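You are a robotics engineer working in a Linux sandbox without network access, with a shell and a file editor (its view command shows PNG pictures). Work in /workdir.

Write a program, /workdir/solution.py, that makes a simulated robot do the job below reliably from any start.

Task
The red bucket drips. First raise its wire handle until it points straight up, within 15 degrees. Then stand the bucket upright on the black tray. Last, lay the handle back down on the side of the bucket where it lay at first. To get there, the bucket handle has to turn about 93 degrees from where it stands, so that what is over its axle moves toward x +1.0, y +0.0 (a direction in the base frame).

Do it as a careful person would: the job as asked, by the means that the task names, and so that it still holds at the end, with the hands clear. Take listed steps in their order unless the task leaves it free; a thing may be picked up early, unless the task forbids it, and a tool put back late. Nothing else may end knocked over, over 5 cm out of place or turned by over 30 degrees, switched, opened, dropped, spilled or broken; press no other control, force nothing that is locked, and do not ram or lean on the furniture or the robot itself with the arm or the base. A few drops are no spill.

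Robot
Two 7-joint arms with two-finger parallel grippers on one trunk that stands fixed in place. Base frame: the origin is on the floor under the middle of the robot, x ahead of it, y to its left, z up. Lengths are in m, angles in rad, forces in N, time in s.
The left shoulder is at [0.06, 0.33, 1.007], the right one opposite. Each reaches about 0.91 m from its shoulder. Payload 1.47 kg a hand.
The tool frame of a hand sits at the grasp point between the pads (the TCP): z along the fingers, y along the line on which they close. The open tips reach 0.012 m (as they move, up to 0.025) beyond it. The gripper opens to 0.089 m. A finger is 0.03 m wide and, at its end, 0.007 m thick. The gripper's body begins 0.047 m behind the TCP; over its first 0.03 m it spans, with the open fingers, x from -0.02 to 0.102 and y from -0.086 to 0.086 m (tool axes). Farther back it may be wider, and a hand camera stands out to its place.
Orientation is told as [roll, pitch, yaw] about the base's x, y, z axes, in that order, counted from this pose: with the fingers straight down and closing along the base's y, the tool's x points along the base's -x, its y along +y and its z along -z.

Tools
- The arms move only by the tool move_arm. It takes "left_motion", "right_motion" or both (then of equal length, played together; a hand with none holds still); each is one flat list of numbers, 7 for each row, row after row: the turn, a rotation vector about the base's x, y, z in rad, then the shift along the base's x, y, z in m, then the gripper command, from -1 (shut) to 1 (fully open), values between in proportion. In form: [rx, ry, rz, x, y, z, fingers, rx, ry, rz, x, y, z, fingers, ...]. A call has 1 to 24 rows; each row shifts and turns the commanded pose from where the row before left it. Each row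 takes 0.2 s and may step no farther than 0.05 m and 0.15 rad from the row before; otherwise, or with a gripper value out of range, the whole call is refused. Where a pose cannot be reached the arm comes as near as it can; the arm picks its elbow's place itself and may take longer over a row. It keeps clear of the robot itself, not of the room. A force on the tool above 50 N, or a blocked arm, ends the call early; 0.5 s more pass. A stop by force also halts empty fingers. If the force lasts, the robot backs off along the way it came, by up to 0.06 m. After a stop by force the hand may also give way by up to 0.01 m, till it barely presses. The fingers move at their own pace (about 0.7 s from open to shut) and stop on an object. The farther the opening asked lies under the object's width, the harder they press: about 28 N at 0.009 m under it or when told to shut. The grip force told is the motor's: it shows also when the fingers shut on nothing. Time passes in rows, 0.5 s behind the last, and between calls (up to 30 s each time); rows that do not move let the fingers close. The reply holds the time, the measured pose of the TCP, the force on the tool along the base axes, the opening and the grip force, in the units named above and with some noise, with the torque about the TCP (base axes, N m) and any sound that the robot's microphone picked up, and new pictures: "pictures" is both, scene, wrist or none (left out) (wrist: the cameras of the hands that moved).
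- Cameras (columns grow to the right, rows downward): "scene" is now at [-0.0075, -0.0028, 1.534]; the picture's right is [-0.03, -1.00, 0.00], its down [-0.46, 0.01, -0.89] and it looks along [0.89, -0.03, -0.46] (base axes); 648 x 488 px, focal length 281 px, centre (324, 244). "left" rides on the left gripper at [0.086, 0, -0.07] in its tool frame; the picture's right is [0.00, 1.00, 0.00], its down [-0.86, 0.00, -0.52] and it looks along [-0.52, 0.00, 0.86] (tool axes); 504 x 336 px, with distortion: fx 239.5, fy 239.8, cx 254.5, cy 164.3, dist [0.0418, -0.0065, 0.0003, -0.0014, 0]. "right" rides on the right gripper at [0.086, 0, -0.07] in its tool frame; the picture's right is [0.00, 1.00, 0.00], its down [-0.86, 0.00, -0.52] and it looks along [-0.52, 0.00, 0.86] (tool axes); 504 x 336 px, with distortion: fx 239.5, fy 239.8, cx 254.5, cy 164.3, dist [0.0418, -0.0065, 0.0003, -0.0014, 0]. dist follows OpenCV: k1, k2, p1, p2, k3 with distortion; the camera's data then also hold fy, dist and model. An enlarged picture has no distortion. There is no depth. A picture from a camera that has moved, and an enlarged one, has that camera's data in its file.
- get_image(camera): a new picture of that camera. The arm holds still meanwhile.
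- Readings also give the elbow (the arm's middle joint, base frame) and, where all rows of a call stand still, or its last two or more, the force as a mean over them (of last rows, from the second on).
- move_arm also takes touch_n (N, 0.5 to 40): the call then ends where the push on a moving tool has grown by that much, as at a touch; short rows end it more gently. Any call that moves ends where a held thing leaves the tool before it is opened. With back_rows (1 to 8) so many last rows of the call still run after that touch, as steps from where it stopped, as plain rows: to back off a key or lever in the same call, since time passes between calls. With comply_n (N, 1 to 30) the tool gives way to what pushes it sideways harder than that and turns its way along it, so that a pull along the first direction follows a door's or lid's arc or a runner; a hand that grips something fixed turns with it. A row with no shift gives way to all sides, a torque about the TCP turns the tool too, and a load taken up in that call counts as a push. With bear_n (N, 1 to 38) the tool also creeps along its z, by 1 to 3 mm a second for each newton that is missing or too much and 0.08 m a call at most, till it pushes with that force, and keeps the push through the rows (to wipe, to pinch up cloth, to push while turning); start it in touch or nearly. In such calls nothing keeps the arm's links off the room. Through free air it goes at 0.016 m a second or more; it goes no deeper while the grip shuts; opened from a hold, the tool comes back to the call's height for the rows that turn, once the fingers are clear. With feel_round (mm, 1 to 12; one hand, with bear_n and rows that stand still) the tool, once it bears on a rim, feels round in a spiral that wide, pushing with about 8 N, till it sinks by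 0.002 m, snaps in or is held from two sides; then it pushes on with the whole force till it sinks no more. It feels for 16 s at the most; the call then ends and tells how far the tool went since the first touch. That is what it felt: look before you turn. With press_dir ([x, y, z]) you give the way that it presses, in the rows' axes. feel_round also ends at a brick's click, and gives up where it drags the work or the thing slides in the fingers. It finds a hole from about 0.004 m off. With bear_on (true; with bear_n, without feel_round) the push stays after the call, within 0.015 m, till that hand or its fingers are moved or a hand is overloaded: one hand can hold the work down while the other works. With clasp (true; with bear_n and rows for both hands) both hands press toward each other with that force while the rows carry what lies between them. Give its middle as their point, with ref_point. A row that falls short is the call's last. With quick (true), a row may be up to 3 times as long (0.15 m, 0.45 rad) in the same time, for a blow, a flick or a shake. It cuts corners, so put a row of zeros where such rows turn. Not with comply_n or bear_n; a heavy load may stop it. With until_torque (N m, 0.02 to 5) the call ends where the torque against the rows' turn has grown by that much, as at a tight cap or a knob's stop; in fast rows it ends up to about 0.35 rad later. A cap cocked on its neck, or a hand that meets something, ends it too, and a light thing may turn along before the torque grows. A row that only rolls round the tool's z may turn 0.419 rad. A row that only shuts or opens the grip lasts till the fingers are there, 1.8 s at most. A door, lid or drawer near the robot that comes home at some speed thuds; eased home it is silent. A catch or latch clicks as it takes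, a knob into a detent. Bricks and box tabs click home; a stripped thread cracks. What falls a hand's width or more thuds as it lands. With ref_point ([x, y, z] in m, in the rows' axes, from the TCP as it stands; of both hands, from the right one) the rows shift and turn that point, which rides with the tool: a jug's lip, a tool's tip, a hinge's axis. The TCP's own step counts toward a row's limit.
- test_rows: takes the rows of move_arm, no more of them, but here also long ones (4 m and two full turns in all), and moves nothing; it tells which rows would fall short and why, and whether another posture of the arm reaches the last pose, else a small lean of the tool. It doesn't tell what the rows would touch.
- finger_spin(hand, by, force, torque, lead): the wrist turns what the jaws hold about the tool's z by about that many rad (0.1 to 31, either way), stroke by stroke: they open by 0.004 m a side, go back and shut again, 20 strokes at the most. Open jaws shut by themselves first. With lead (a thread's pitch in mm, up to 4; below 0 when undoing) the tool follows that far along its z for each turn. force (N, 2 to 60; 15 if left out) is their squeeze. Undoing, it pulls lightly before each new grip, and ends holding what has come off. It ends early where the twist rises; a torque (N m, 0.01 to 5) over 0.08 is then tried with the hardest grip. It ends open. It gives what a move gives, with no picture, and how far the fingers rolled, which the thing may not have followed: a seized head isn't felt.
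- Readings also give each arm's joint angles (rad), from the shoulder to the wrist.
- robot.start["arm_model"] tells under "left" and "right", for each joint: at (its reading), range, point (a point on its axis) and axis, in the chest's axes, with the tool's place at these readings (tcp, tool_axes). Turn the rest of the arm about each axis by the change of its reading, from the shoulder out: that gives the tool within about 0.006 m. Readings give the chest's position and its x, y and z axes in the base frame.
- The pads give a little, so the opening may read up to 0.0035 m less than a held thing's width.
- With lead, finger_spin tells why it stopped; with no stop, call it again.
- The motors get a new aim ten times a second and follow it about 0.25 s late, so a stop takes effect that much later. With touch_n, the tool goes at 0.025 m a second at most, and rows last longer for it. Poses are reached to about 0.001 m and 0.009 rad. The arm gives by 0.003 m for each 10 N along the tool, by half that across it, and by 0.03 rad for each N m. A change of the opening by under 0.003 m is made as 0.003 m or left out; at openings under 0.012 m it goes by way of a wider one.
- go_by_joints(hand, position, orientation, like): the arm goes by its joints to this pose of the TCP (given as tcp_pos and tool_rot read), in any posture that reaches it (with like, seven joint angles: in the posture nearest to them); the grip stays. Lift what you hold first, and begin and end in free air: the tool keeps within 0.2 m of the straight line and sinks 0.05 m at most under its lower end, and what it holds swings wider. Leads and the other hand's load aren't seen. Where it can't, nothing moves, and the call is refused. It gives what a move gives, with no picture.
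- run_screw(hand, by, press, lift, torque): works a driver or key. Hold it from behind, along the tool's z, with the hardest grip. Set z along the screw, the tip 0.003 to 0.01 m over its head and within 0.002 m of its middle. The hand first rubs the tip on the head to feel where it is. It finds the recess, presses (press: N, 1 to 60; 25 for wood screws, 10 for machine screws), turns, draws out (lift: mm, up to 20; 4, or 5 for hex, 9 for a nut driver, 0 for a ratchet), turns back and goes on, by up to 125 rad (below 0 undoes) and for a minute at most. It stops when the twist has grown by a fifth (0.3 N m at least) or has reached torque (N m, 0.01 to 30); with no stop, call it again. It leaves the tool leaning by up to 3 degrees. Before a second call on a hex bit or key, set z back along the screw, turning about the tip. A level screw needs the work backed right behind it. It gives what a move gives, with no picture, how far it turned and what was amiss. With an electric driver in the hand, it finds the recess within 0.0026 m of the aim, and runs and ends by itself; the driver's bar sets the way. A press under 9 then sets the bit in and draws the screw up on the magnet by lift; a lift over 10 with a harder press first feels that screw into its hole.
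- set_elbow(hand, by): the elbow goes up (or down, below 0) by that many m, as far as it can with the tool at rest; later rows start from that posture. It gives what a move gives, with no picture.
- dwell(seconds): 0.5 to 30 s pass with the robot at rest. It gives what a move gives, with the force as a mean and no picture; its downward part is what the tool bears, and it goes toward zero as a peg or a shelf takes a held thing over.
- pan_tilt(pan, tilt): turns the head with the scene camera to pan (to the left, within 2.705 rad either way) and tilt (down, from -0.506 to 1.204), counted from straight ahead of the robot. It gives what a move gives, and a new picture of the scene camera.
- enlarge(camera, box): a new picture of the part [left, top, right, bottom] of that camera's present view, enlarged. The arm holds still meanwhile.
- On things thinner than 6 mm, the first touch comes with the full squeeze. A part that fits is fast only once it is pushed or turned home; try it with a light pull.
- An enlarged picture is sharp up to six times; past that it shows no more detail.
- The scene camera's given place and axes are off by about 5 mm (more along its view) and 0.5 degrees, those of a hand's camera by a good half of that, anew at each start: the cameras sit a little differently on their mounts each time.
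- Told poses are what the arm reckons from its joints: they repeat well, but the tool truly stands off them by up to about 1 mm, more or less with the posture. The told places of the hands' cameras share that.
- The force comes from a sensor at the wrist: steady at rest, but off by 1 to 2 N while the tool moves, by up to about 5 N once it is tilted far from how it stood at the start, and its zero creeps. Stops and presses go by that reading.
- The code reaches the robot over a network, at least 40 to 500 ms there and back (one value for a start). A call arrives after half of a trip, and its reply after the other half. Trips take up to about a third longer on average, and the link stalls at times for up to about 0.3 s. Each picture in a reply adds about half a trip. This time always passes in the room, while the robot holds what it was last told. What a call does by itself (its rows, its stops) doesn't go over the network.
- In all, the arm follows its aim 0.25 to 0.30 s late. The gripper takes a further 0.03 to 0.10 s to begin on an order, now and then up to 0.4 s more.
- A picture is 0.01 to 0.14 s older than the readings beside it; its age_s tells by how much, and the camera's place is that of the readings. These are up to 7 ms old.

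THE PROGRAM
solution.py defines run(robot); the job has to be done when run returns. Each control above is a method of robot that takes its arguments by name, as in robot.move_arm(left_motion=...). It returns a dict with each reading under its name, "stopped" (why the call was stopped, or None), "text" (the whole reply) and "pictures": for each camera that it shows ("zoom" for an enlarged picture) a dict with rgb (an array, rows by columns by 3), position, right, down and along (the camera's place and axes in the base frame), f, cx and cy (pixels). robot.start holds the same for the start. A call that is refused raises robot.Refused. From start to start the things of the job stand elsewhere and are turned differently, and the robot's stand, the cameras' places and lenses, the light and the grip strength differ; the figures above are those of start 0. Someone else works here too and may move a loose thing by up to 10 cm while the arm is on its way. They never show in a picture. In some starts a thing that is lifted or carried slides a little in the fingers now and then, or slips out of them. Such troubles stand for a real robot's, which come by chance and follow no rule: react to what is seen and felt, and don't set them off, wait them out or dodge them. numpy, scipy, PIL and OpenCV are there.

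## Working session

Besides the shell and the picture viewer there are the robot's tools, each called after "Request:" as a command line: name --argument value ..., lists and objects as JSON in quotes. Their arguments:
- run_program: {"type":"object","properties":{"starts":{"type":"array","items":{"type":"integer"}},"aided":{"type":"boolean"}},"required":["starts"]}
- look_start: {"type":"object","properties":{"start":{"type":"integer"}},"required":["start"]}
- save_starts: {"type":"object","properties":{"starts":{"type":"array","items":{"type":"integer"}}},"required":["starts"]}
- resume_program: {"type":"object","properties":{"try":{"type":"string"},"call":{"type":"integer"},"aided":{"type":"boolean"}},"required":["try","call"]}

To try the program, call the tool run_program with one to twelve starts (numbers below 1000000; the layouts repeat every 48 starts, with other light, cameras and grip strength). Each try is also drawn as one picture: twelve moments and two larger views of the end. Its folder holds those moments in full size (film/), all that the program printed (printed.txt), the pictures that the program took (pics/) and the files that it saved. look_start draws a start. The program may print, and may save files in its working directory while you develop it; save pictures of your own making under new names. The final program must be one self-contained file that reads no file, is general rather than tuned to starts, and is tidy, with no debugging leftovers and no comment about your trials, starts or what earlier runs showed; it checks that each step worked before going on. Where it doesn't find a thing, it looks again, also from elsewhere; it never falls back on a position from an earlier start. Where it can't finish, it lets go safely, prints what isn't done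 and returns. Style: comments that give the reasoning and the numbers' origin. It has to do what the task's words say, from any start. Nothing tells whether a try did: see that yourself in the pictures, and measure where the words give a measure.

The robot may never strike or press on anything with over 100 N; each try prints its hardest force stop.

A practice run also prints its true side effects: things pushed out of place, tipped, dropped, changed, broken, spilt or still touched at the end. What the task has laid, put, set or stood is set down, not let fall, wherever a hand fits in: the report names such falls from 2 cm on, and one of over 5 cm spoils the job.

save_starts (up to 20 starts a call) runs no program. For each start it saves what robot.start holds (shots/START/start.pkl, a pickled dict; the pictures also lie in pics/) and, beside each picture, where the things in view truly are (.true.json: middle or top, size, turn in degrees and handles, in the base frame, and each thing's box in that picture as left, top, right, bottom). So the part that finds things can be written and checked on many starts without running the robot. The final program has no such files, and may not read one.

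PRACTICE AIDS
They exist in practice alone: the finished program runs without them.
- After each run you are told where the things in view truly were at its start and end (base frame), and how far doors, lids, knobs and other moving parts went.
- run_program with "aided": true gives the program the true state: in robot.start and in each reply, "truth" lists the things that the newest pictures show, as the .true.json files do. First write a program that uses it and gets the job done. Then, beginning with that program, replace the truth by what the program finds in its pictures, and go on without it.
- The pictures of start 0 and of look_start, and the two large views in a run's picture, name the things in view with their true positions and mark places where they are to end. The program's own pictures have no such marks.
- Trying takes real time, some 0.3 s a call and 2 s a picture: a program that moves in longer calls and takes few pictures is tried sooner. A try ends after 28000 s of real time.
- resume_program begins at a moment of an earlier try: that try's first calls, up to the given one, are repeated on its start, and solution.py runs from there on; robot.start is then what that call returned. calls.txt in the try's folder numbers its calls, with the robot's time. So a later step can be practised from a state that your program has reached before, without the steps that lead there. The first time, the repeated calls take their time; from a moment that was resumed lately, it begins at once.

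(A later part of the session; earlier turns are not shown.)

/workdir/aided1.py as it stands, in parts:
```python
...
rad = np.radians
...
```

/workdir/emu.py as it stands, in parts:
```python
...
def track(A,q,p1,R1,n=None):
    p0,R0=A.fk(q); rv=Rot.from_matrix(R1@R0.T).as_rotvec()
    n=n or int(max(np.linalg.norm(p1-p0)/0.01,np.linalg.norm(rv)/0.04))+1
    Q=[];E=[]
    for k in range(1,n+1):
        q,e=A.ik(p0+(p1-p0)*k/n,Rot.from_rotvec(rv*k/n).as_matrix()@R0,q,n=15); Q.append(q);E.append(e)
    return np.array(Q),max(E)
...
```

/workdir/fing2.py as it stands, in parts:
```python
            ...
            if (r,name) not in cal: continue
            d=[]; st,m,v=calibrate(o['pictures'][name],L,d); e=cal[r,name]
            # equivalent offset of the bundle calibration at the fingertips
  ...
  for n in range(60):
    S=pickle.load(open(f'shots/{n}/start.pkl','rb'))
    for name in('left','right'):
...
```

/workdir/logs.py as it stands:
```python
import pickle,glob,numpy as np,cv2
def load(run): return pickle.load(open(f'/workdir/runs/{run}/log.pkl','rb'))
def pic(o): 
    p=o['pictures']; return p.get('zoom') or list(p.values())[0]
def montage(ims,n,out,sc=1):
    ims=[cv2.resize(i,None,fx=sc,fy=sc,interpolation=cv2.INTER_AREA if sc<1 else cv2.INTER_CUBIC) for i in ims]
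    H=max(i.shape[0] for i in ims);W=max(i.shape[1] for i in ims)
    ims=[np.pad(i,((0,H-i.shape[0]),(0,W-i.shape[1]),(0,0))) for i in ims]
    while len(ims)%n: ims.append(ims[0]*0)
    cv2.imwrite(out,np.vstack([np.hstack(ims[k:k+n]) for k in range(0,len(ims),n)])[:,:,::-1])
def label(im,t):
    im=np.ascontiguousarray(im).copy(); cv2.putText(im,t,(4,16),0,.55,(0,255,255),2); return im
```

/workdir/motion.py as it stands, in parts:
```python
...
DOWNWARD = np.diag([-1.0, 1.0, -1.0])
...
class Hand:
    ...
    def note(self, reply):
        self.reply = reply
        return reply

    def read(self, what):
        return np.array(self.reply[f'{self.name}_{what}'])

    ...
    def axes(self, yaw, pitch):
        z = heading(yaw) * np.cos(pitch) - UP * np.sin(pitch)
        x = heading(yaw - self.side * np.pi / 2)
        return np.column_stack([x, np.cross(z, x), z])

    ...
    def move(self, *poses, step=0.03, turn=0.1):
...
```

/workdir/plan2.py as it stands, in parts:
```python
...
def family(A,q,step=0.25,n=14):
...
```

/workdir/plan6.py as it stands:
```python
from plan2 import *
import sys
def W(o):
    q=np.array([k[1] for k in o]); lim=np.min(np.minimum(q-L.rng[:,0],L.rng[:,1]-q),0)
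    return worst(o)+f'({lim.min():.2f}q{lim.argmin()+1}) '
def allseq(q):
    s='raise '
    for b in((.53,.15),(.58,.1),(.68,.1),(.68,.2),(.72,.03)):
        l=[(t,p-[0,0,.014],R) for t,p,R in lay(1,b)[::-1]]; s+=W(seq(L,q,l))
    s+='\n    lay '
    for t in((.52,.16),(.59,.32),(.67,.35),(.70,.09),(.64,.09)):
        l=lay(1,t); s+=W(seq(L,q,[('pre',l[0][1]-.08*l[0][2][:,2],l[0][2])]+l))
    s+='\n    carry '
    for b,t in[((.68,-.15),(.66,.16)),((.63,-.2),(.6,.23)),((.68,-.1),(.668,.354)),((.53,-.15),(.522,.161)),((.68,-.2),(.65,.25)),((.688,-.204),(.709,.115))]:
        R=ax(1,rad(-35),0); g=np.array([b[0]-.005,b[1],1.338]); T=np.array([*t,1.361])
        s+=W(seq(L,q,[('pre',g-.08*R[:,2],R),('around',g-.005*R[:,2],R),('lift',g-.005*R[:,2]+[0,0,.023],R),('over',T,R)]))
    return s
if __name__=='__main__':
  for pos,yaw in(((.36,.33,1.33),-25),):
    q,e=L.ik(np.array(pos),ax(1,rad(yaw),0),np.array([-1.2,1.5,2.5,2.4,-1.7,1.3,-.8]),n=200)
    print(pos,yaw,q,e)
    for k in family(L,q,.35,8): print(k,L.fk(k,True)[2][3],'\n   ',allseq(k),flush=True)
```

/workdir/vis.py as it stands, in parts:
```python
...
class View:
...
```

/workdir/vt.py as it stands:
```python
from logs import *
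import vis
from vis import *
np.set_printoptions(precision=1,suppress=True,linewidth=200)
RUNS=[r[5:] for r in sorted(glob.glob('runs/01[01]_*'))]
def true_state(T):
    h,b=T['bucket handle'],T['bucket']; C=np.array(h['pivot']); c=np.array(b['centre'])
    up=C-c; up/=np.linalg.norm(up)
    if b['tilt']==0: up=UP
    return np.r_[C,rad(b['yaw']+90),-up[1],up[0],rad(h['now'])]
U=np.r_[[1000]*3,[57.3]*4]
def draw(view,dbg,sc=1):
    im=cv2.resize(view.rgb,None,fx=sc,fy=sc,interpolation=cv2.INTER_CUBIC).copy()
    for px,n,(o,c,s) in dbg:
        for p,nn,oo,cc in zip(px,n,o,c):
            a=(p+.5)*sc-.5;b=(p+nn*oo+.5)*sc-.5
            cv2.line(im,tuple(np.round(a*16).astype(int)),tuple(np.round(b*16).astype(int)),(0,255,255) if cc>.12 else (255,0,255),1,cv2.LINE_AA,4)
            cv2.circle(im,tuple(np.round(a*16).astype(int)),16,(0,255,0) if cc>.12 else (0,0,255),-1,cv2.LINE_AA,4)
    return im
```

```bash
cd /workdir; cat > plan7.py <<'EOF'
from plan6 import *
for pos,yaw in(((.36,.42,1.38),-25),((.36,.42,1.38),-10),((.38,.40,1.35),-15)):
    q,e=L.ik(np.array(pos),ax(1,rad(yaw),0),np.array([-1.4,1.86,2.85,2.4,-1.5,1.2,-1.02]),n=200)
    print(pos,yaw,q,e)
    for k in family(L,q,.3,1): print(k,L.fk(k,True)[2][3],'\n   ',allseq(k),flush=True)
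EOF
time python3 plan7.py
```

```text
(0.36, 0.42, 1.38) -25 [-1.48  1.87  2.95  2.29 -1.37  1.3  -1.21] 3.4922541541012976e-07
[-1.67  1.83  2.84  2.3  -1.26  1.13 -1.25] [0.05 0.63 0.98] 
    raise 0.082 (0.19q4) 0.098 (0.05q3) 0.081 (0.50q3) 0.106 (0.33q4) 0.065 (0.73q3) 
    lay 0.096 (0.05q3) 0.078 (0.10q2) 0.101 (0.29q4) 0.067 (0.51q3) 0.056 (0.27q3) 
    carry 0.078 (0.79q5) 0.075 (0.78q2) 0.084 (0.54q2) 0.077 (0.76q3) 0.057 (0.72q2) 0.046 (0.78q5) 
[-1.48  1.87  2.95  2.29 -1.37  1.3  -1.21] [0.1  0.62 0.97] 
    raise 0.082 (0.19q4) 0.102 (0.12q3) 0.100 (0.50q4) 0.098 (0.30q4) 0.071 (0.72q5) 
    lay 0.096 (0.05q3) 0.076 (0.05q2) 0.091 (0.12q2) 0.083 (0.60q4) 0.089 (0.41q3) 
    carry 0.085 (0.63q2) 0.089 (0.58q2) 0.097 (0.43q2) 0.104 (0.67q2) 0.060 (0.56q2) 0.049 (0.66q5) 
(0.36, 0.42, 1.38) -10 [-1.59  1.79  2.95  2.38 -1.55  1.33 -1.01] 5.192489536089677e-07
[-1.78  1.75  2.85  2.38 -1.45  1.15 -1.02] [0.01 0.62 1.01] 
    raise 0.083 (0.18q4) 0.098 (0.05q3) 0.070 (0.44q3) 0.108 (0.34q4) 0.028 (0.63q3) 
    lay 0.096 (0.05q3) 0.078 (0.09q2) 0.101 (0.29q4) 0.064 (0.49q3) 0.052 (0.26q3) 
    carry 0.074 (0.83q5) 0.064 (0.86q5) 0.079 (0.57q2) 0.068 (0.77q3) 0.056 (0.78q2) 0.045 (0.78q4) 
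[-1.59  1.79  2.95  2.38 -1.55  1.33 -1.01] [0.07 0.63 0.99] 
    raise 0.083 (0.18q4) 0.100 (0.09q3) 0.095 (0.51q4) 0.101 (0.31q4) 0.068 (0.76q4) 
    lay 0.096 (0.05q3) 0.076 (0.05q2) 0.091 (0.12q2) 0.082 (0.60q4) 0.087 (0.40q3) 
    carry 0.083 (0.69q2) 0.086 (0.66q2) 0.094 (0.47q2) 0.097 (0.71q3) 0.059 (0.62q2) 0.048 (0.71q5) 
(0.38, 0.4, 1.35) -15 [-1.54  1.89  2.88  2.45 -1.58  1.28 -1.04] 6.409453826988036e-05
[-1.73  1.83  2.78  2.46 -1.49  1.11 -1.04] [0.03 0.62 0.98] 
    raise 0.078 (0.23q4) 0.098 (0.05q3) 0.083 (0.51q3) 0.106 (0.33q4) 0.065 (0.74q3) 
    lay 0.096 (0.05q3) 0.077 (0.07q2) 0.100 (0.27q2) 0.073 (0.54q3) 0.067 (0.30q3) 
    carry 0.079 (0.79q5) 0.077 (0.76q2) 0.086 (0.53q2) 0.082 (0.75q3) 0.057 (0.71q2) 0.047 (0.77q5) 
[-1.54  1.89  2.88  2.45 -1.58  1.28 -1.04] [0.08 0.62 0.96] 
    raise 0.078 (0.23q4) 0.104 (0.14q3) 0.100 (0.50q4) 0.099 (0.31q4) 0.071 (0.73q5) 
    lay 0.096 (0.05q3) 0.076 (0.05q2) 0.090 (0.10q2) 0.085 (0.60q4) 0.093 (0.44q3) 
    carry 0.085 (0.63q2) 0.089 (0.58q2) 0.097 (0.43q2) 0.106 (0.66q2) 0.060 (0.56q2) 0.049 (0.66q5) 
[-1.34  1.93  2.99  2.46 -1.66  1.46 -1.04] [0.13 0.61 0.95] 
    raise 0.078 (0.23q4) 0.110 (0.30q3) 0.109 (0.48q4) 0.093 (0.28q4) 0.076 (0.56q5) 
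    lay 0.096 (0.05q3) 0.076 (0.05q2) 0.087 (0.05q2) 0.093 (0.57q4) 0.106 (0.50q4) 
    carry 0.090 (0.49q2) 0.094 (0.43q2) 0.104 (0.34q2) 0.124 (0.50q2) 0.063 (0.43q2) 0.051 (0.56q5) 
real	0m5.614s
user	0m5.789s
sys	0m0.020s
```

```bash
cd /workdir; cp motion.py solution.py; cat >> solution.py <<'EOF'

def rpy(axes):
    return Rotation.from_matrix(axes @ DOWNWARD).as_euler('xyz').tolist()

def run(robot):
    for name in ('left','right'):
        h=Hand(robot,name)
        try:
            pose=(np.array([.30,h.side*.33,1.375]),h.axes(0,rad(90)))
            h.move(pose,step=.04,turn=.14); print(h.reply['time_s'],h.read('joint angles'))
            for pose,like in((pose,[-2.0,.15,2.35,.72,-.17,2.5,-1.4]),((np.array([.36,h.side*.42,1.38]),h.axes(-h.side*rad(25),0)),[-1.48,1.87,2.95,2.29,-1.37,1.3,-1.21])):
                r=h.note(robot.go_by_joints(hand=name,position=pose[0].tolist(),orientation=rpy(pose[1]),like=like))
                print(name,r['time_s'],r['stopped'],h.read('joint angles'),h.read('tcp_pos'),h.read('elbow'),h.read('ft_force'))
        except robot.Refused as e:
            print(name,'refused',e)
    robot.pan_tilt(pan=.05,tilt=.55)
    robot.get_image(camera='left');robot.get_image(camera='right')
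EOF
```

```text
(no output)
```

Request:
run_program --starts '[36]' --aided true

```text
start 36: the program ran to its end; ended at 19 s after 9 calls; force stops 0; side effects: none; picture: runs/014_start36/film.png
truly, at the start (base frame, m): bucket handle middle [0.554, -0.199, 1.186], turned to 93.0 degrees (shut 93.0, open -93.0); bucket middle [0.687, -0.204, 1.08], turned -92.0 degrees; serving tray middle [0.709, 0.115, 0.955], turned -90.0 degrees; igniter button middle [0.545, -0.362, 0.887], slid to -0.0 (shut 0.0, open 0.004); flowered tea towel loop middle [0.551, 0.47, 0.868], turned -90.0 degrees
truly, at the end (base frame, m): bucket handle middle [0.554, -0.199, 1.186], turned to 93.0 degrees (shut 93.0, open -93.0); bucket middle [0.687, -0.204, 1.08], turned -92.0 degrees; serving tray middle [0.709, 0.115, 0.955], turned -90.0 degrees
truly, parts that move: bucket handle turns from 93 (shut) to -93 (open) degrees: 93 at the start, 93 to 93 on the way, 93 at the end; igniter button slides from 0 (shut) to 4 (open) mm: -0 at the start, -0 to -0 on the way, -0 at the end
3.1 [ 1.047 -0.201 -0.67   0.792 -0.213  2.494 -1.358]
left 7.6 None [-1.864  0.229  2.36   0.773 -0.276  2.515 -1.288] [0.3    0.3297 1.375 ] [0.0871 0.3699 1.3012] [-0.1 -0.3 -0.1]
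left refused it found no way there; nothing moved
11.6 [ 0.613 -0.155 -0.429  0.805 -0.099  2.475 -1.459]
right 15.8 None [-1.843  0.244  2.368  0.78  -0.293  2.515 -1.272] [ 0.2998 -0.3301  1.3751] [ 0.0858 -0.3731  1.3001] [-0.3  0.1  0.1]
right refused it found no way there; nothing moved
```

```bash
cd /workdir; cp motion.py solution.py; cat >> solution.py <<'EOF'

def rpy(axes):
    return Rotation.from_matrix(axes @ DOWNWARD).as_euler('xyz').tolist()

def run(robot):
    for name in ('left','right'):
        h=Hand(robot,name)
        try:
            for pose,like in(((np.array([.30,h.side*.33,1.375]),h.axes(0,rad(90))),[-1.86,.23,2.36,.77,-.28,2.5,-1.3]),((np.array([.36,h.side*.42,1.38]),h.axes(-h.side*rad(25),0)),[-1.48,1.87,2.95,2.29,-1.37,1.3,-1.21])):
                h.move(pose,step=.04,turn=.14); print(h.reply['time_s'],h.read('joint angles'))
                r=h.note(robot.go_by_joints(hand=name,position=pose[0].tolist(),orientation=rpy(pose[1]),like=like))
                print(name,r['time_s'],r['stopped'],h.read('joint angles'),h.read('tcp_pos'),h.read('elbow'),h.read('ft_force'))
        except robot.Refused as e:
            print(name,'refused',e)
    robot.pan_tilt(pan=.05,tilt=.55)
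    robot.get_image(camera='left');robot.get_image(camera='right')
EOF
```

```text
(no output)
```

Request:
run_program --starts '[2]' --aided true

```text
start 2: the program ran to its end; ended at 25 s after 11 calls; force stops 0; side effects: none; picture: runs/015_start2/film.png
truly, at the start (base frame, m): bucket handle middle [0.547, -0.15, 1.186], turned to 93.0 degrees (shut 93.0, open -93.0); bucket middle [0.68, -0.15, 1.08], turned -90.0 degrees; serving tray middle [0.665, 0.266, 0.955], turned -105.0 degrees; igniter button middle [0.545, -0.312, 0.887], slid to -0.0 (shut 0.0, open 0.004)
truly, at the end (base frame, m): bucket handle middle [0.547, -0.15, 1.186], turned to 93.0 degrees (shut 93.0, open -93.0); bucket middle [0.68, -0.15, 1.08], turned -90.0 degrees; serving tray middle [0.665, 0.266, 0.955], turned -105.0 degrees
truly, parts that move: bucket handle turns from 93 (shut) to -93 (open) degrees: 93 at the start, 93 to 93 on the way, 93 at the end; igniter button slides from 0 (shut) to 4 (open) mm: -0 at the start, -0 to -0 on the way, -0 at the end
3.0 [ 1.051 -0.201 -0.672  0.791 -0.213  2.492 -1.349]
left 7.2 None [-1.749  0.25   2.314  0.759 -0.316  2.532 -1.25 ] [0.2998 0.3304 1.3751] [0.091  0.3739 1.2999] [ 0.   0.3 -0.2]
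10.2 [-1.789  1.791  2.772  2.309 -1.173  1.021 -1.295]
left 11.8 None [-2.381  1.497  2.587  2.391 -0.459  0.56  -1.747] [0.3602 0.4196 1.3795] [-0.1299  0.5489  1.0729] [ 0.  -0.3 -0.3]
14.9 [ 0.611 -0.141 -0.442  0.78  -0.093  2.487 -1.47 ]
right 18.8 None [-1.74   0.258  2.327  0.766 -0.33   2.529 -1.241] [ 0.3001 -0.3299  1.3749] [ 0.091  -0.3761  1.3001] [ 0.2  0.1 -0.1]
21.9 [-1.794  1.787  2.768  2.307 -1.168  1.018 -1.293]
right 23.6 None [-2.416  1.477  2.59   2.391 -0.382  0.553 -1.799] [ 0.3597 -0.4198  1.3801] [-0.1371 -0.5421  1.0789] [-0.6 -2.1 -1.9]
```

```bash
cd /workdir; cat > plan8.py <<'EOF'
from plan6 import *
b=np.array([-1.749,0.25,2.314,0.759,-0.316,2.532,-1.25])
P,R=np.array([.36,.42,1.38]),ax(1,rad(-25),0)
Q,e=track(L,b,P,R); print(Q[-1],'real [-1.789  1.791  2.772  2.309 -1.173  1.021 -1.295]')
print(allseq(np.array([-1.789,1.791,2.772,2.309,-1.173,1.021,-1.295])))
for k in family(L,b,.3,5):
    Q,e=track(L,k,P,R); print(k,Q[-1],L.fk(Q[-1],True)[2][3])
EOF
time python3 plan8.py
```

```text
[-1.71  1.82  2.82  2.3  -1.23  1.1  -1.26] real [-1.789  1.791  2.772  2.309 -1.173  1.021 -1.295]
raise 0.082 (0.19q4) 0.098 (0.05q3) 0.040 (0.37q3) 0.102 (0.35q4) 0.042 (0.55q3) 
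    lay 0.096 (0.05q3) 0.079 (0.12q4) 0.091 (0.31q4) 0.029 (0.39q3) 0.046 (0.17q3) 
    carry 0.065 (0.87q5) 0.052 (0.91q5) 0.070 (0.62q2) 0.050 (0.78q3) 0.054 (0.84q2) 0.045 (0.77q4) 
[-2.74  0.13  2.84  0.78 -0.06  2.49 -1.51] [-2.51  1.42  2.6   2.4  -0.18  0.52 -1.95] [-0.15  0.52  1.1 ]
[-2.5   0.14  2.67  0.78 -0.1   2.49 -1.47] [-2.34  1.52  2.59  2.38 -0.54  0.59 -1.69] [-0.12  0.56  1.07]
[-2.25  0.16  2.52  0.78 -0.15  2.5  -1.41] [-2.13  1.64  2.62  2.35 -0.85  0.73 -1.48] [-0.07  0.59  1.03]
[-2.    0.2   2.4   0.77 -0.22  2.51 -1.34] [-1.91  1.74  2.71  2.32 -1.07  0.91 -1.34] [-0.02  0.62  1.  ]
[-1.75  0.25  2.31  0.76 -0.32  2.53 -1.25] [-1.71  1.82  2.82  2.3  -1.23  1.1  -1.26] [0.04 0.63 0.98]
[-1.51  0.31  2.29  0.74 -0.44  2.57 -1.14] [-1.51  1.87  2.94  2.29 -1.35  1.27 -1.22] [0.09 0.62 0.97]
[-1.3   0.38  2.32  0.71 -0.58  2.63 -1.02] [-1.43  1.88  2.99  2.29 -1.4   1.34 -1.21] [0.11 0.62 0.97]
[-1.1   0.44  2.39  0.67 -0.73  2.7  -0.91] [-1.43  1.88  2.99  2.29 -1.4   1.34 -1.2 ] [0.11 0.62 0.97]
[-0.92  0.49  2.49  0.63 -0.9   2.78 -0.82] [-1.43  1.88  2.99  2.29 -1.4   1.34 -1.2 ] [0.11 0.62 0.97]
[-0.77  0.52  2.61  0.59 -1.1   2.86 -0.75] [-1.43  1.88  2.99  2.29 -1.4   1.34 -1.2 ] [0.11 0.62 0.97]
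real	0m1.308s
user	0m1.389s
sys	0m0.076s
```

```bash
cd /workdir; cat > t_black.py <<'EOF'
from vt import *
ims=[]
for n in (0,3,7,12,19,25,33,41,44,52,57,59):
    S=pickle.load(open(f'shots/{n}/start.pkl','rb')); v=View(S['pictures']['scene'])
    a=v.rgb[160:380,110:450]; b=(v.shades['black'][160:380,110:450,None]*255).astype(np.uint8).repeat(3,2); c=(v.shades['red'][160:380,110:450,None]*255).astype(np.uint8).repeat(3,2)
    ims+= [a,b]
montage(ims,4,'v/a.png',1.1)
EOF
python3 t_black.py
```

```text
(no output)
```

View /workdir/v/a.png

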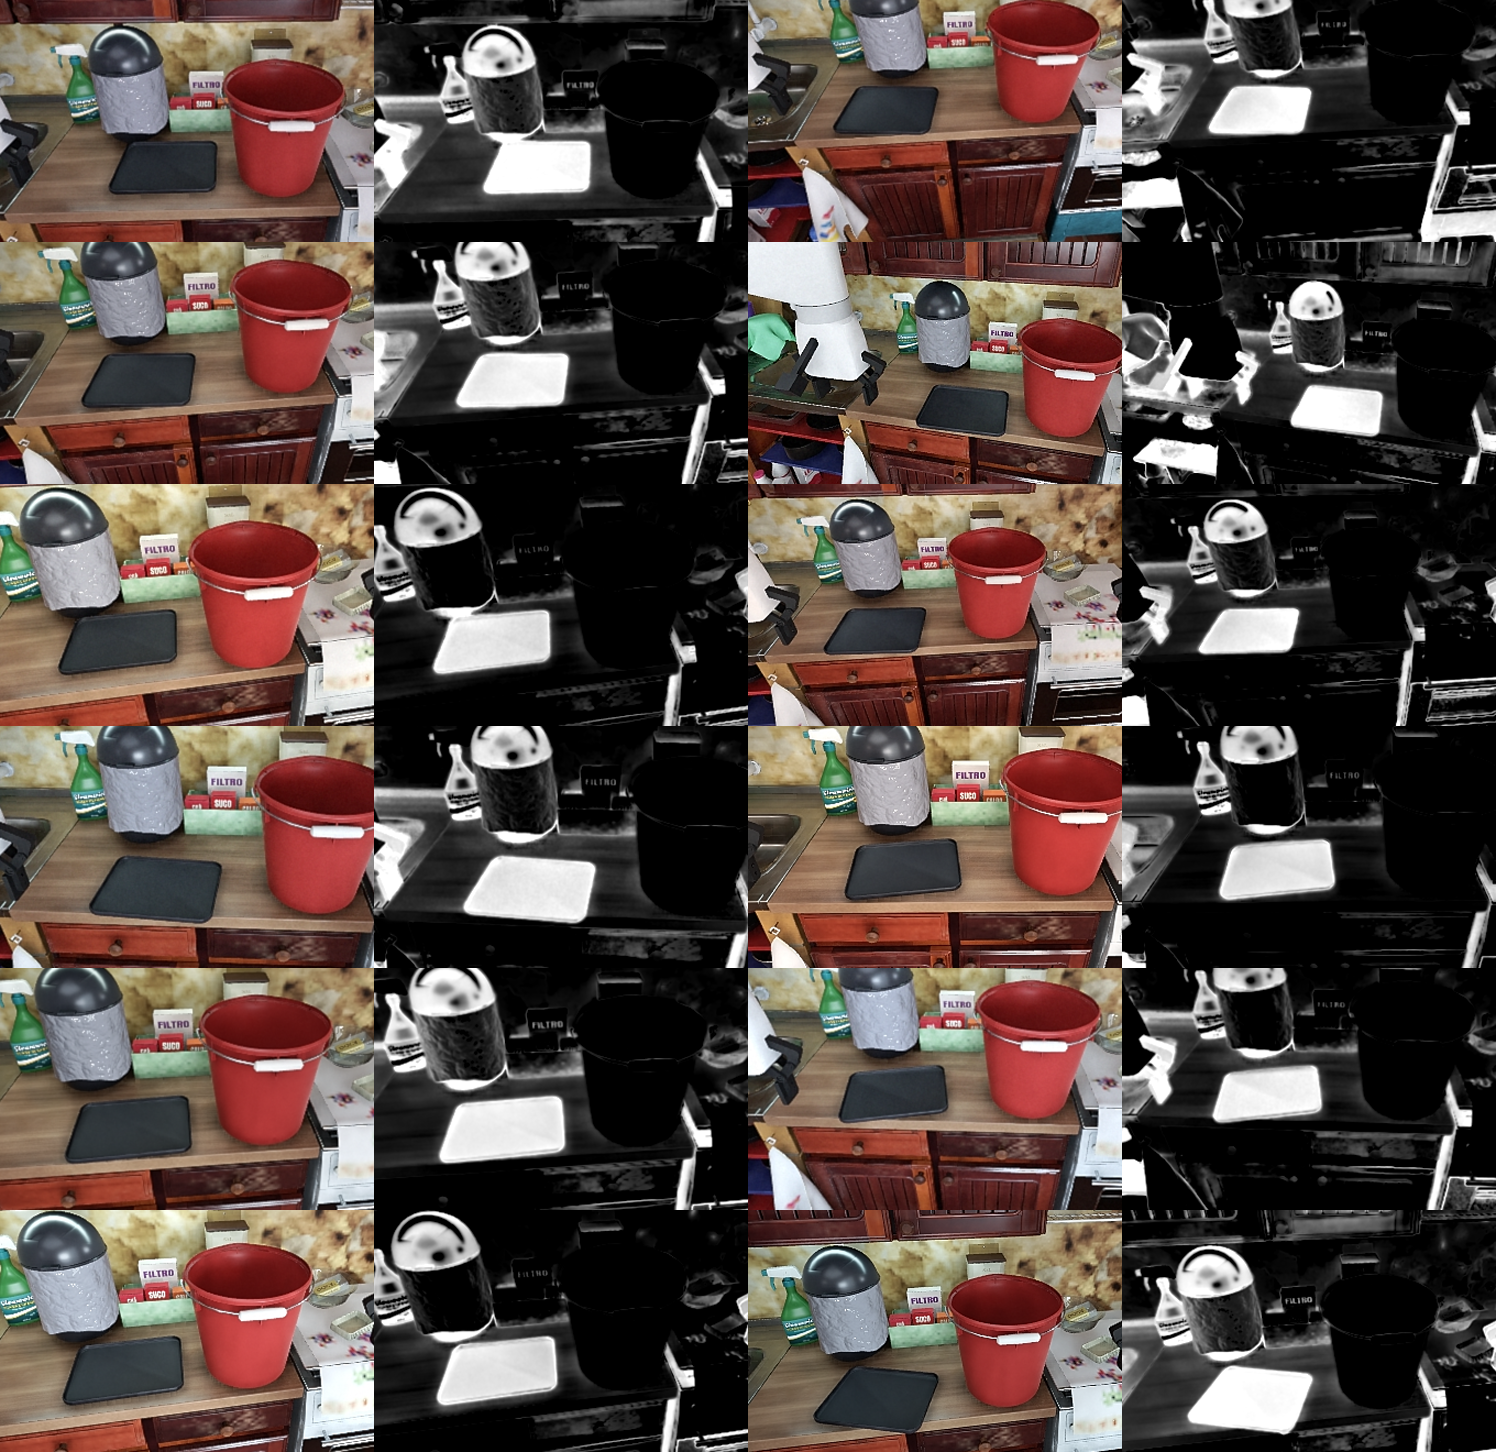

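```bash
cd /workdir; cat > vis2.py <<'EOF'
import cv2
import numpy as np
from scipy.spatial.transform import Rotation

UP = np.array([0.0, 0.0, 1.0])
rad = np.radians
COUNTER_Z = 0.948
AXLE_HEIGHT = 0.245
HANDLE_RADIUS = 0.145
LYING = rad(93)
TRAY_HEIGHT = 0.014
DOME_Z = 1.186
DEBUG = []


def turned(profile, sides=48):
    angle = np.linspace(0, 2 * np.pi, sides, endpoint=False)
    return np.concatenate([np.column_stack([r * np.cos(angle), r * np.sin(angle), np.full(sides, z)]) for r, z in profile])


def spin(x=0.0, y=0.0, z=0.0):
    return cv2.Rodrigues(np.array([x, y, z], float))[0]


class View:
    def __init__(self, picture, offset=(0, 0, 0)):
        self.axes = np.array([picture[name] for name in ('right', 'down', 'along')])
        self.position = picture['position'] + np.array(offset) @ self.axes
        self.focal = np.array([picture['f'], picture.get('fy', picture['f'])])
        self.centre = np.array([picture['cx'], picture['cy']])
        rgb = np.asarray(picture['rgb'])
        self.size = np.array(rgb.shape[1::-1])
        if picture.get('dist') is not None:
            lens = np.eye(3)
            lens[[0, 1], [0, 1]], lens[:2, 2] = self.focal, self.centre
            maps = cv2.initUndistortRectifyMap(lens, np.array(picture['dist'], float), None, lens, rgb.shape[1::-1], cv2.CV_32FC1)
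            rgb = cv2.remap(rgb, *maps, cv2.INTER_LINEAR, borderMode=cv2.BORDER_REPLICATE)
        self.rgb = rgb
        colour = cv2.GaussianBlur(rgb.astype(np.float32), (0, 0), 0.7)
        r, g, b = colour.transpose(2, 0, 1)
        most, least = colour.max(2), colour.min(2)
        self.shades = {
            'red': np.clip(1.5 * (r - np.maximum(g, b)) / (r + 10), 0, 1),
            'white': np.clip(least / 120, 0, 1) * np.clip(1 - 2.5 * (most - least) / (most + 10), 0, 1),
            'finger': np.clip(1.5 - most / 60, 0, 1),
            'black': np.clip(1.3 - r / 130, 0, 1) * np.clip(1 + 3 * (b - r) / (b + r + 10), 0, 1),
        }

    def depth(self, points):
        return (points - self.position) @ self.axes[2]

    def project(self, points):
        local = (points - self.position) @ self.axes.T
        return self.centre + self.focal * local[..., :2] / np.maximum(local[..., 2:], 0.01)

    def shade(self, name, pixels):
        pixels = pixels.astype(np.float32)
        return cv2.remap(self.shades[name], pixels[..., 0], pixels[..., 1], cv2.INTER_LINEAR, borderValue=np.nan)

    def hide(self, points):
        mask = np.zeros(self.size[::-1], np.uint8)
        cv2.fillConvexPoly(mask, cv2.convexHull(np.round(self.project(points)).astype(np.int32)), 1)
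        for shade in self.shades.values():
            shade[mask > 0] = np.nan


class Outline:
    def __init__(self, view, points, spacing):
        ahead = np.flatnonzero(view.depth(points) > 0.02)
        pixels = view.project(points)
        corners = ahead[cv2.convexHull(pixels[ahead].astype(np.float32), returnPoints=False)[:, 0]]
        following = np.roll(corners, -1)
        sides = pixels[following] - pixels[corners]
        self.corners = pixels[corners]
        self.outward = sides[:, ::-1] * [1, -1] / np.linalg.norm(sides, axis=1)[:, None]
        lengths = np.linalg.norm(points[following] - points[corners], axis=1)
        at = np.interp(np.arange(0, lengths.sum(), spacing), np.r_[0, lengths.cumsum()], np.arange(len(corners) + 1))
        side = at.astype(int)
        self.ends, self.share, self.normals = (corners[side], following[side]), (at - side)[:, None], self.outward[side]

    def marks(self, points):
        return points[self.ends[0]] * (1 - self.share) + points[self.ends[1]] * self.share

    def keep(self, which):
        self.ends, self.share, self.normals = [e[which] for e in self.ends], self.share[which], self.normals[which]

    def covers(self, pixels):
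        return (pixels @ self.outward.T - (self.corners * self.outward).sum(1)).max(1) < 2


def outlines(view, parts):
    found = [Outline(view, points, spacing) for points, _, spacing in parts]
    for k, (points, shade, _) in enumerate(parts):
        for j, other in enumerate(found):
            if j != k and (j < k or parts[j][1] == shade):
                found[k].keep(~other.covers(view.project(found[k].marks(points))))
    return found


def edges(view, marks, normals, shade, reach):
    steps = np.linspace(-1, 1, 41)
    span = np.maximum(reach * view.focal[0] / np.maximum(view.depth(marks), 0.01), 5)
    offsets = span[:, None] * steps
    profile = view.shade(shade, view.project(marks)[:, None] + offsets[..., None] * normals[:, None])
    kernel = np.array([[1, 2, 3, 3, 2, 1, 0, -1, -2, -3, -3, -2, -1]], np.float32) / 12
    drop = cv2.filter2D(profile, -1, kernel, borderType=cv2.BORDER_REPLICATE)
    best = np.argmax(np.nan_to_num(drop) * (1 - 0.5 * steps ** 2), axis=1)
    rows = np.arange(len(best))
    return offsets[rows, best], np.nan_to_num(drop[rows, best]), span, np.isfinite(drop[:, 20])


def fit(view, shape, guess, leeway, reaches):
    state = np.array(guess, float)
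    for reach in reaches:
        parts = shape(state)
        lines = outlines(view, parts)

        def positions(state):
            return np.concatenate([(view.project(line.marks(part[0])) * line.normals).sum(1) for line, part in zip(lines, shape(state))])

        seen = [edges(view, line.marks(points), line.normals, shade, reach) if len(line.normals) else np.zeros((4, 0))
                for line, (points, shade, _) in zip(lines, parts)]
        offset, contrast, span, _ = np.concatenate(seen, axis=1)
        now = positions(state)
        slopes = np.column_stack([positions(state + 1e-3 * step) - now for step in np.diag(leeway)]) / 1e-3
        change = np.zeros(len(state))
        for tolerance in (0.6, 0.4, 0.25, 0.25):
            miss = (offset - slopes @ change) / (tolerance * span)
            weight = np.clip(contrast / 0.3, 0, 1) ** 2 / (1 + miss ** 2) ** 2 / (0.5 * span) ** 2
            change = np.linalg.solve(slopes.T @ (slopes * weight[:, None]) + np.eye(len(state)),
                                     slopes.T @ (weight * offset) + (guess - state) / leeway)
        state += change * leeway
        DEBUG[:] = [(view.project(l.marks(p[0])), l.normals, s) for l, p, s in zip(lines, parts, seen)]
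    match = [np.sum((np.abs(o) < 0.4 * s) & (c > 0.12)) / max(np.sum(v), 10) for o, c, s, v in seen]
    return state, match


def search(view, shape, guesses, spread, step):
    ticks = np.arange(-spread, spread + step / 2, step)
    shifts = np.array([(x, y, 0) for x in ticks for y in ticks])
    best = -np.inf
    for guess in guesses:
        parts, score = shape(np.array(guess)), 0
        for line, (points, shade, _) in zip(outlines(view, parts), parts):
            if len(line.normals):
                marks = line.marks(points)
                pixels = view.project(marks + shifts[:, None])
                across = line.normals * (step * view.focal[0] / view.depth(marks))[:, None]
                score += np.nansum(view.shade(shade, pixels - across) - view.shade(shade, pixels + across), axis=1)
        if np.max(score) > best:
            best, state = np.max(score), np.r_[guess[:3] + shifts[np.argmax(score)], guess[3:]]
    DEBUG[:] = [best]
    return state


LIP = np.vstack([turned([(0.1407, 0.010), (0.1357, 0.020)]), [0.1495, 0, 0.020]])
WALL = turned([(0.1323, 0.010), (0.105, -0.243)])
GRIP = turned([(r, side * z) for r, z in ((0.0102, 0), (0.0099, 0.0204), (0.009, 0.0408), (0.0043, 0.0451)) for side in (-1, 1)], 24)[:, [0, 2, 1]] + HANDLE_RADIUS * UP
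TS = dict(r=.025, x=.1, y=.135, inset=.008, h=.014)
def mk_tray(r, x, y, inset, h):
    return np.vstack([turned([(r, h), (r - inset, 0)], 24) + [a * (x - r), b * (y - r), 0] for a in (-1, 1) for b in (-1, 1)])
TRAY = mk_tray(**TS)
DOME = turned([(0.1 * np.cos(a), 0.1 * np.sin(a)) for a in np.linspace(0, 1.5, 9)], 32)


def bucket_shape(state):
    axle, (yaw, roll, pitch, swing) = state[:3], state[3:]
    axes = spin(roll, pitch) @ spin(z=yaw)
    return [(axle + GRIP @ (axes @ spin(y=-swing)).T, 'white', 0.003), (axle + LIP @ axes.T, 'red', 0.01), (axle + WALL @ axes.T, 'red', 0.01)]


def body_shape(state):
    return bucket_shape(state)[1:]


def tray_shape(state):
    return [(state[:3] + TRAY @ spin(z=state[3]).T, 'black', 0.007)]


def dome_shape(state):
    return [(state + DOME, 'black', 0.01)]
EOF
cat > vt2.py <<'EOF'
from logs import *
import vis2,json,time
from vis2 import *
np.set_printoptions(precision=1,suppress=True,linewidth=200)
RUNS=[r[5:] for r in sorted(glob.glob('runs/01[01]_*'))]
U=np.r_[[1000]*3,[57.3]*4]
def true_state(T):
    h,b=T['bucket handle'],T['bucket']; C=np.array(h['pivot']); c=np.array(b['centre'])
    up=C-c; up/=np.linalg.norm(up)
    if b['tilt']==0: up=UP
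    return np.r_[C,rad(b['yaw']+90),-up[1],up[0],rad(h['now'])]
def true_tray(T):
    t=T['serving tray']; return np.r_[t['centre'][:2],COUNTER_Z,rad((t['yaw']+180)%180-90)]
def draw(view,dbg,sc=1):
    im=cv2.resize(view.rgb,None,fx=sc,fy=sc,interpolation=cv2.INTER_CUBIC).copy()
    for px,n,(o,c,s,vv) in dbg:
        for p,nn,oo,cc,v in zip(px,n,o,c,vv):
            if not v: continue
            a=(p+.5)*sc-.5;b=(p+nn*oo+.5)*sc-.5
            cv2.line(im,tuple(np.round(a*16).astype(int)),tuple(np.round(b*16).astype(int)),(0,255,255) if cc>.12 else (255,0,255),1,cv2.LINE_AA,4)
            cv2.circle(im,tuple(np.round(a*16).astype(int)),16,(0,255,0) if cc>.12 else (0,0,255),-1,cv2.LINE_AA,4)
    return im
def shot(n):
    S=pickle.load(open(f'shots/{n}/start.pkl','rb'))
    T={t['name']:t for t in json.load(open(f'shots/{n}/pics/000_scene.true.json'))['things']}
    return S,T
EOF
cat > t_search.py <<'EOF'
from vt2 import *
P=[(x,y) for x in(.52,.72) for y in np.arange(-.4,.61,.2)]
E=[]
for n in range(60):
    S,T=shot(n); v=View(S['pictures']['scene']); t0=time.time()
    s=search(v,body_shape,[np.r_[p,1.193,0,0,0,LYING] for p in P],.1,.01); sc=DEBUG[0]
    b,m=fit(v,body_shape,s,np.array([.03,.03,.01,.01,.02,.02,.01]),[.03,.02,.015])
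    t1=time.time()
    v.hide(np.vstack([p[0] for p in body_shape(b)]))
    s2=search(v,tray_shape,[np.r_[p,COUNTER_Z,rad(a)] for p in P for a in range(-45,46,15)],.1,.01); sc2=DEBUG[0]
    t,m2=fit(v,tray_shape,s2,np.array([.03,.03,.002,.2]),[.03,.02,.015])
    t2=time.time()
    s3=search(v,dome_shape,[np.r_[t[:2]+[x,y],DOME_Z] for x in(.2,.4) for y in(-.2,0,.2)],.1,.01); sc3=DEBUG[0]
    d,m3=fit(v,dome_shape,s3,np.array([.03,.03,.005]),[.03,.02,.015])
    off=np.array(T['igniter button']['centre'][:2])-[.495,-.312] if 'igniter button' in T else np.array(T['butter dish']['centre'][:2])-[.675,-.465] if 'butter dish' in T else np.nan
    e=np.r_[(s-true_state(T))[:2]*1000,(b-true_state(T))[:3]*1000,sc,np.array(m)*100,(t-true_tray(T))*U[:4],sc2,m2[0]*100,(d[:2]-off-[.86,.295])*1000,sc3,m3[0]*100]
    E.append(e)
    if n<6: print(e,t1-t0,t2-t1)
E=np.array(E); print('s.x s.y | b.xyz | score match match | tray x y z yaw | score match | dome x y score match')
for f in(np.nanmean,np.nanstd,np.nanmin,np.nanmax): print(f(E,0))
EOF
python3 t_search.py
```

```text
[ 16.   -8.    2.5  -0.3   8.   81.6 100.   97.2   8.6   1.6   0.4   0.6  86.3  89.3  -5.1  -1.   34.   63.9] 0.033118247985839844 0.18198227882385254
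[ 10.  -10.   -1.  -10.2   8.6  87.7 100.   97.2   5.9  -9.1   0.    0.4  99.   94.7 -11.9 -13.7  34.7  70.4] 0.03140139579772949 0.1826331615447998
[ 10.   -0.    1.    2.5   2.4  91.2 100.   95.8   1.2   1.4   0.1  -0.5 109.5 100.  -17.8  -2.5  41.9  77.8] 0.030887126922607422 0.18147635459899902
[ 10.   -0.    2.2  -0.2   5.3  86.9  98.3 100.    0.6   1.1  -0.4   0.4 106.7 100.  -15.4  -1.2  37.8  74.6] 0.030668258666992188 0.18074393272399902
[ -0.   10.    3.4   6.9  -2.2  88.1 100.   98.6  -1.8   4.7  -0.6   0.2  96.1 100.    nan   nan  39.9  91.5] 0.03073573112487793 0.1831216812133789
[-10.   -0.    5.5  -2.2  -3.   90.4 100.   97.2   0.4  -3.   -0.4  -1.1  97.9 100.  -23.3  -8.8  42.3  93.1] 0.03150343894958496 0.18164920806884766
s.x s.y | b.xyz | score match match | tray x y z yaw | score match | dome x y score match
[  2.3  -0.3   0.5   0.8   2.4  91.4  99.6  97.    0.    0.9  -0.    0.   98.8  98.3 -19.2  -4.5  40.4  80.8]
[10.   5.9  6.1  5.3  4.1  3.9  0.9  1.3  7.2  6.2  0.7  0.6  8.3  3.4 12.8  7.3  5.9 11.9]
[-17.  -10.  -13.5 -10.2  -5.4  77.9  96.6  91.7 -16.1 -13.5  -1.5  -1.5  76.4  83.2 -44.1 -21.3  31.9  63.4]
[ 20.   10.   12.6  15.2  13.9  99.5 100.  100.   15.8  20.4   1.4   1.3 118.4 100.   15.1  15.1  60.5 100. ]
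```

```bash
cd /workdir; cat > t_dome.py <<'EOF'
from vt2 import *
ims=[]
for r in RUNS[:6]:
    log={k[0]:k for k in load(r)[::-1]}
    for tag in('survey_zt',):
        _,o,h,T=log[tag]; v=View(pic(o)); t=true_tray(T)
        v.hide(np.vstack([p[0] for p in body_shape(true_state(T))]))
        tt,m=fit(v,tray_shape,t,np.array([.03,.03,.002,.2]),[.02,.015,.01,.006]); dbg=list(DEBUG)
        s3=search(v,dome_shape,[np.r_[t[:2]+[x,y],DOME_Z] for x in(.2,.4) for y in(-.2,0,.2)],.1,.01)
        d,m3=fit(v,dome_shape,s3,np.array([.03,.03,.005]),[.03,.02,.015]); dbg+=DEBUG
        print(r,(tt-t)*U[:4],m,d*1000,m3)
        ims.append(draw(v,dbg))
montage(ims,3,'v/a.png',.8)
EOF
python3 t_dome.py
```

```text
010_start10 [ 0.8 -2.   2.4  0.1] [np.float64(0.7045454545454546)] [ 748.6  287.6 1188.1] [np.float64(0.8392857142857143)]
010_start27 [-7.8 -2.8  1.4 -0.4] [np.float64(1.0)] [ 875.2  234.3 1189.8] [np.float64(0.8928571428571429)]
011_start17 [-10.5   4.8  -0.6   1.1] [np.float64(0.9847328244274809)] [ 822.3  295.3 1187.8] [np.float64(0.9473684210526315)]
011_start2 [-3.7 -0.1  2.9 -0. ] [np.float64(0.9694656488549618)] [ 884.8  288.7 1189. ] [np.float64(0.8793103448275862)]
011_start20 [-7.8  4.5  3.2  0.2] [np.float64(0.8473282442748091)] [ 832.8  293.9 1189.8] [np.float64(0.8360655737704918)]
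011_start23 [-15.7   2.    1.2   0.1] [np.float64(0.9770992366412213)] [ 820.2  286.1 1189.1] [np.float64(0.8688524590163934)]
```

View /workdir/v/a.png

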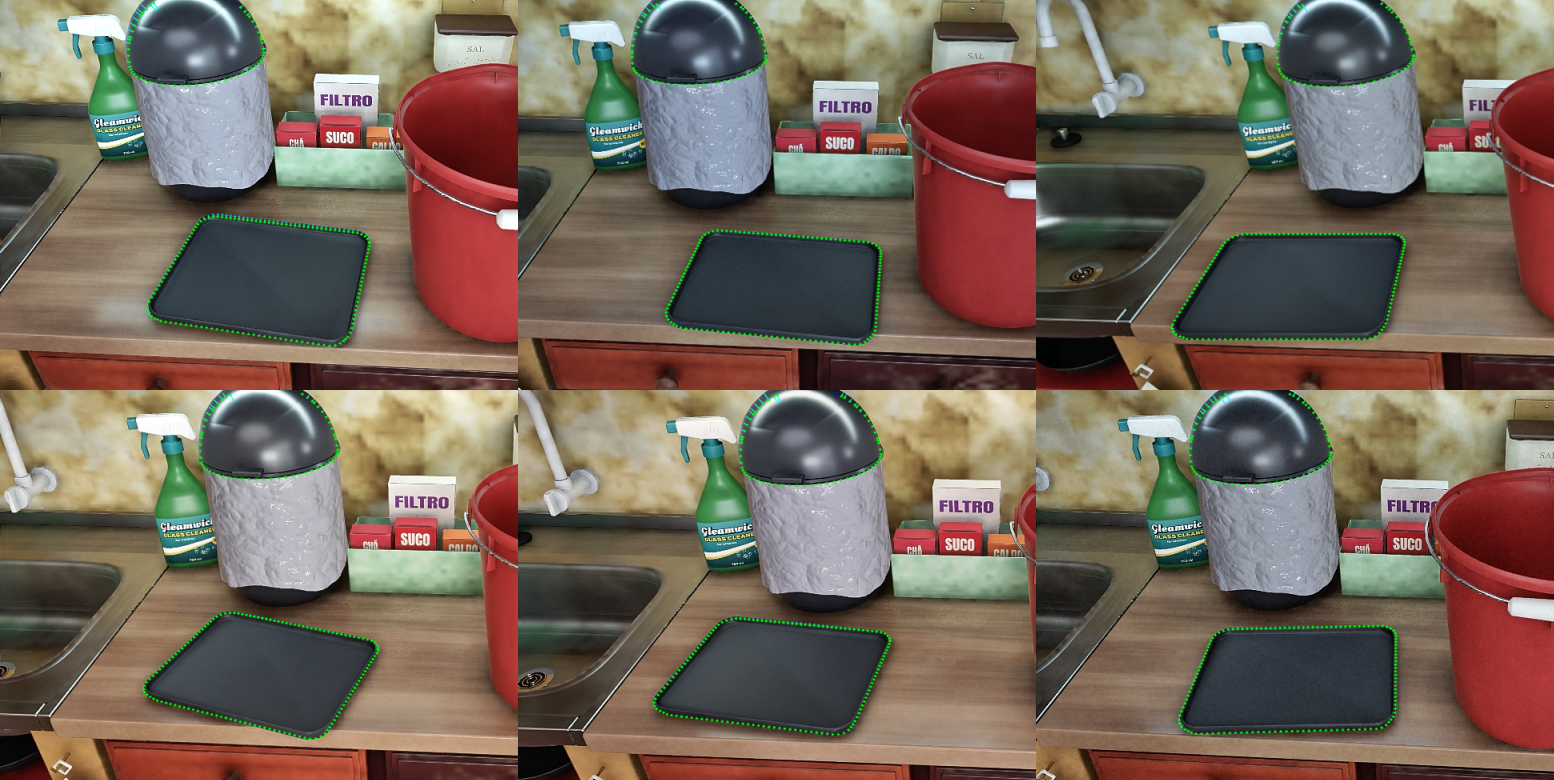

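```bash
cd /workdir; cat calib.py | head -40; cat > t_tray.py <<'EOF'
from vt2 import *
ims=[]
for r in RUNS[:1]+RUNS[4:5]:
    log={k[0]:k for k in load(r)[::-1]}
    _,o,h,T=log['survey_zt']; v=View(pic(o)); t=true_tray(T)
    tt,m=fit(v,tray_shape,t,np.array([.03,.03,.002,.2]),[.02,.015,.01,.006]); dbg=list(DEBUG)
    c=v.project(tt[:3]).astype(int); sl=lambda s:(slice((c[1]-100)*s,(c[1]+95)*s),slice((c[0]-170)*s,(c[0]+170)*s))
    ims.append(draw(v,dbg,2)[sl(2)])
    ims.append(cv2.resize((v.shades['black'][...,None]*255).astype(np.uint8).repeat(3,2),None,fx=2,fy=2)[sl(2)])
    print(v.rgb[c[1]-85:c[1]-50:2,c[0]].T); print(v.rgb[c[1]+55:c[1]+90:2,c[0]].T)
montage(ims,2,'v/a.png',1)
EOF
python3 t_tray.py
```

```text
from vt import *
import copy
views=[]
for r in RUNS:
    for t,o,h,T in load(r):
        if T['bucket']['tilt']!=0 or t in('start','park','near_zoom','survey','standing','over','end','carried','over2','over_zb','over_zt','hanging','down') or t.endswith('_zt'): continue
        if r=='011_start36' and h is not None and 'left' in o['pictures']: continue
        cam='scene' if 'zoom' in o['pictures'] else list(o['pictures'])[0]
        v=View(pic(o)); v.p0=v.position.copy(); v.a0=v.axes.copy(); del v.shades['black'],v.rgb
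        v.shades={k:(s*255).astype(np.uint8) for k,s in v.shades.items()}
        views.append((r,cam,t,v,true_state(T)))
_sh=View.shade; View.shade=lambda s,n,p:_sh(s,n,p).astype(np.float32)/255
keys=sorted({(r,c) for r,c,*_ in views}); names=list(SH); ns=len(names)
x=np.r_[[SH[k] for k in names],np.zeros(6*len(keys))]; x0=x.copy()
sig=np.r_[np.full(ns,.004),np.concatenate([[.005,.005,.008,.008,.008,.008] if c=='scene' else [.003,.003,.004,.005,.005,.005] for r,c in keys])]
def setcam(v,e): v.position=v.p0+e[:3]@v.a0; v.axes=spin(*e[3:])@v.a0
def setshape(p): vis.LIP,vis.WALL,vis.GRIP=build(dict(zip(names,p)))
for reach in(.012,.008,.005,.004,.003,.003):
    H=np.diag(1/sig**2); g=(x0-x)/sig**2; tot=[]
    shapes=[]
    for k in range(ns+1):
        p=x[:ns].copy()
        if k: p[k-1]+=1e-5
        shapes.append(build(dict(zip(names,p))))
    for r,c,t,v,s in views:
        i=ns+6*keys.index((r,c)); e=x[i:i+6]; setcam(v,e)
        vis.LIP,vis.WALL,vis.GRIP=shapes[0]; parts=bucket_shape(s); lines=outlines(v,parts)
        pos=lambda:np.concatenate([(v.project(l.marks(p[0]))*l.normals).sum(1) for l,p in zip(lines,bucket_shape(s))])
        off,con,span=np.concatenate([edges(v,l.marks(p),l.normals,sh,reach) if len(l.normals) else np.zeros((3,0)) for l,(p,sh,_) in zip(lines,parts)],axis=1)
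        p0=pos(); J=[]
        for k in range(ns): vis.LIP,vis.WALL,vis.GRIP=shapes[k+1]; J.append((pos()-p0)/1e-5)
        vis.LIP,vis.WALL,vis.GRIP=shapes[0]
        for k in range(6): setcam(v,e+1e-5*np.eye(6)[k]); J.append((pos()-p0)/1e-5)
        J=np.array(J).T; w=np.clip(con/.3,0,1)**2/(1+(off/(.4*span))**2)**2/(1.0*span)**2
        idx=np.r_[np.arange(ns),i+np.arange(6)]
        H[np.ix_(idx,idx)]+=J.T@(J*w[:,None]); g[idx]+=J.T@(w*off); tot.append(np.median(np.abs(off[con>.12])))
    x+=1.3*np.linalg.solve(H,g)
    print(reach,np.mean(tot).round(2),{k:round(float(v),4) for k,v in zip(names,x)},flush=True)
for n,k in enumerate(keys): print(k,x[ns+6*n:ns+6*n+3]*1000,np.round(x[ns+6*n+3:ns+6*n+6]*57.3,2).tolist())
pickle.dump((dict(zip(names,x)),{k:x[ns+6*n:ns+6*n+6] for n,k in enumerate(keys)}),open('calib.pkl','wb'))
[[114 104 100 103  86 106  76  44  39  67  55  53  48  49  49  50  51  53]
 [ 97  86  83  85  68  96  79  49  43  74  66  66  58  58  58  59  60  61]
 [ 80  69  65  68  53  85  85  58  52  85  75  74  65  66  65  66  67  69]]
[[ 50  51  49  49  44  90  58  49  48  60  67  75  99 120 191 189 177 174]
 [ 60  60  58  58  52  98  64  53  50  52  53  60  81 101 172 168 154 149]
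 [ 68  69  66  65  60 107  75  64  58  49  39  47  66  81 152 145 127 122]]
[[73 71 78 73 84 86 94 93 32 38 39 41 70 74 58 61 63 64]
 [57 54 59 54 66 68 74 74 23 39 40 43 73 80 65 67 70 71]
 [43 39 44 40 51 52 58 59 20 47 48 51 80 85 70 74 77 77]]
[[ 47  37  81  51  41  37  60  67  77  97 110 121 153 146 192 188 182 181]
 [ 51  40  81  49  41  35  47  49  57  75  90 103 131 116 161 154 148 146]
 [ 54  43  89  57  48  41  42  38  45  61  76  87 114  98 142 130 122 121]]
```

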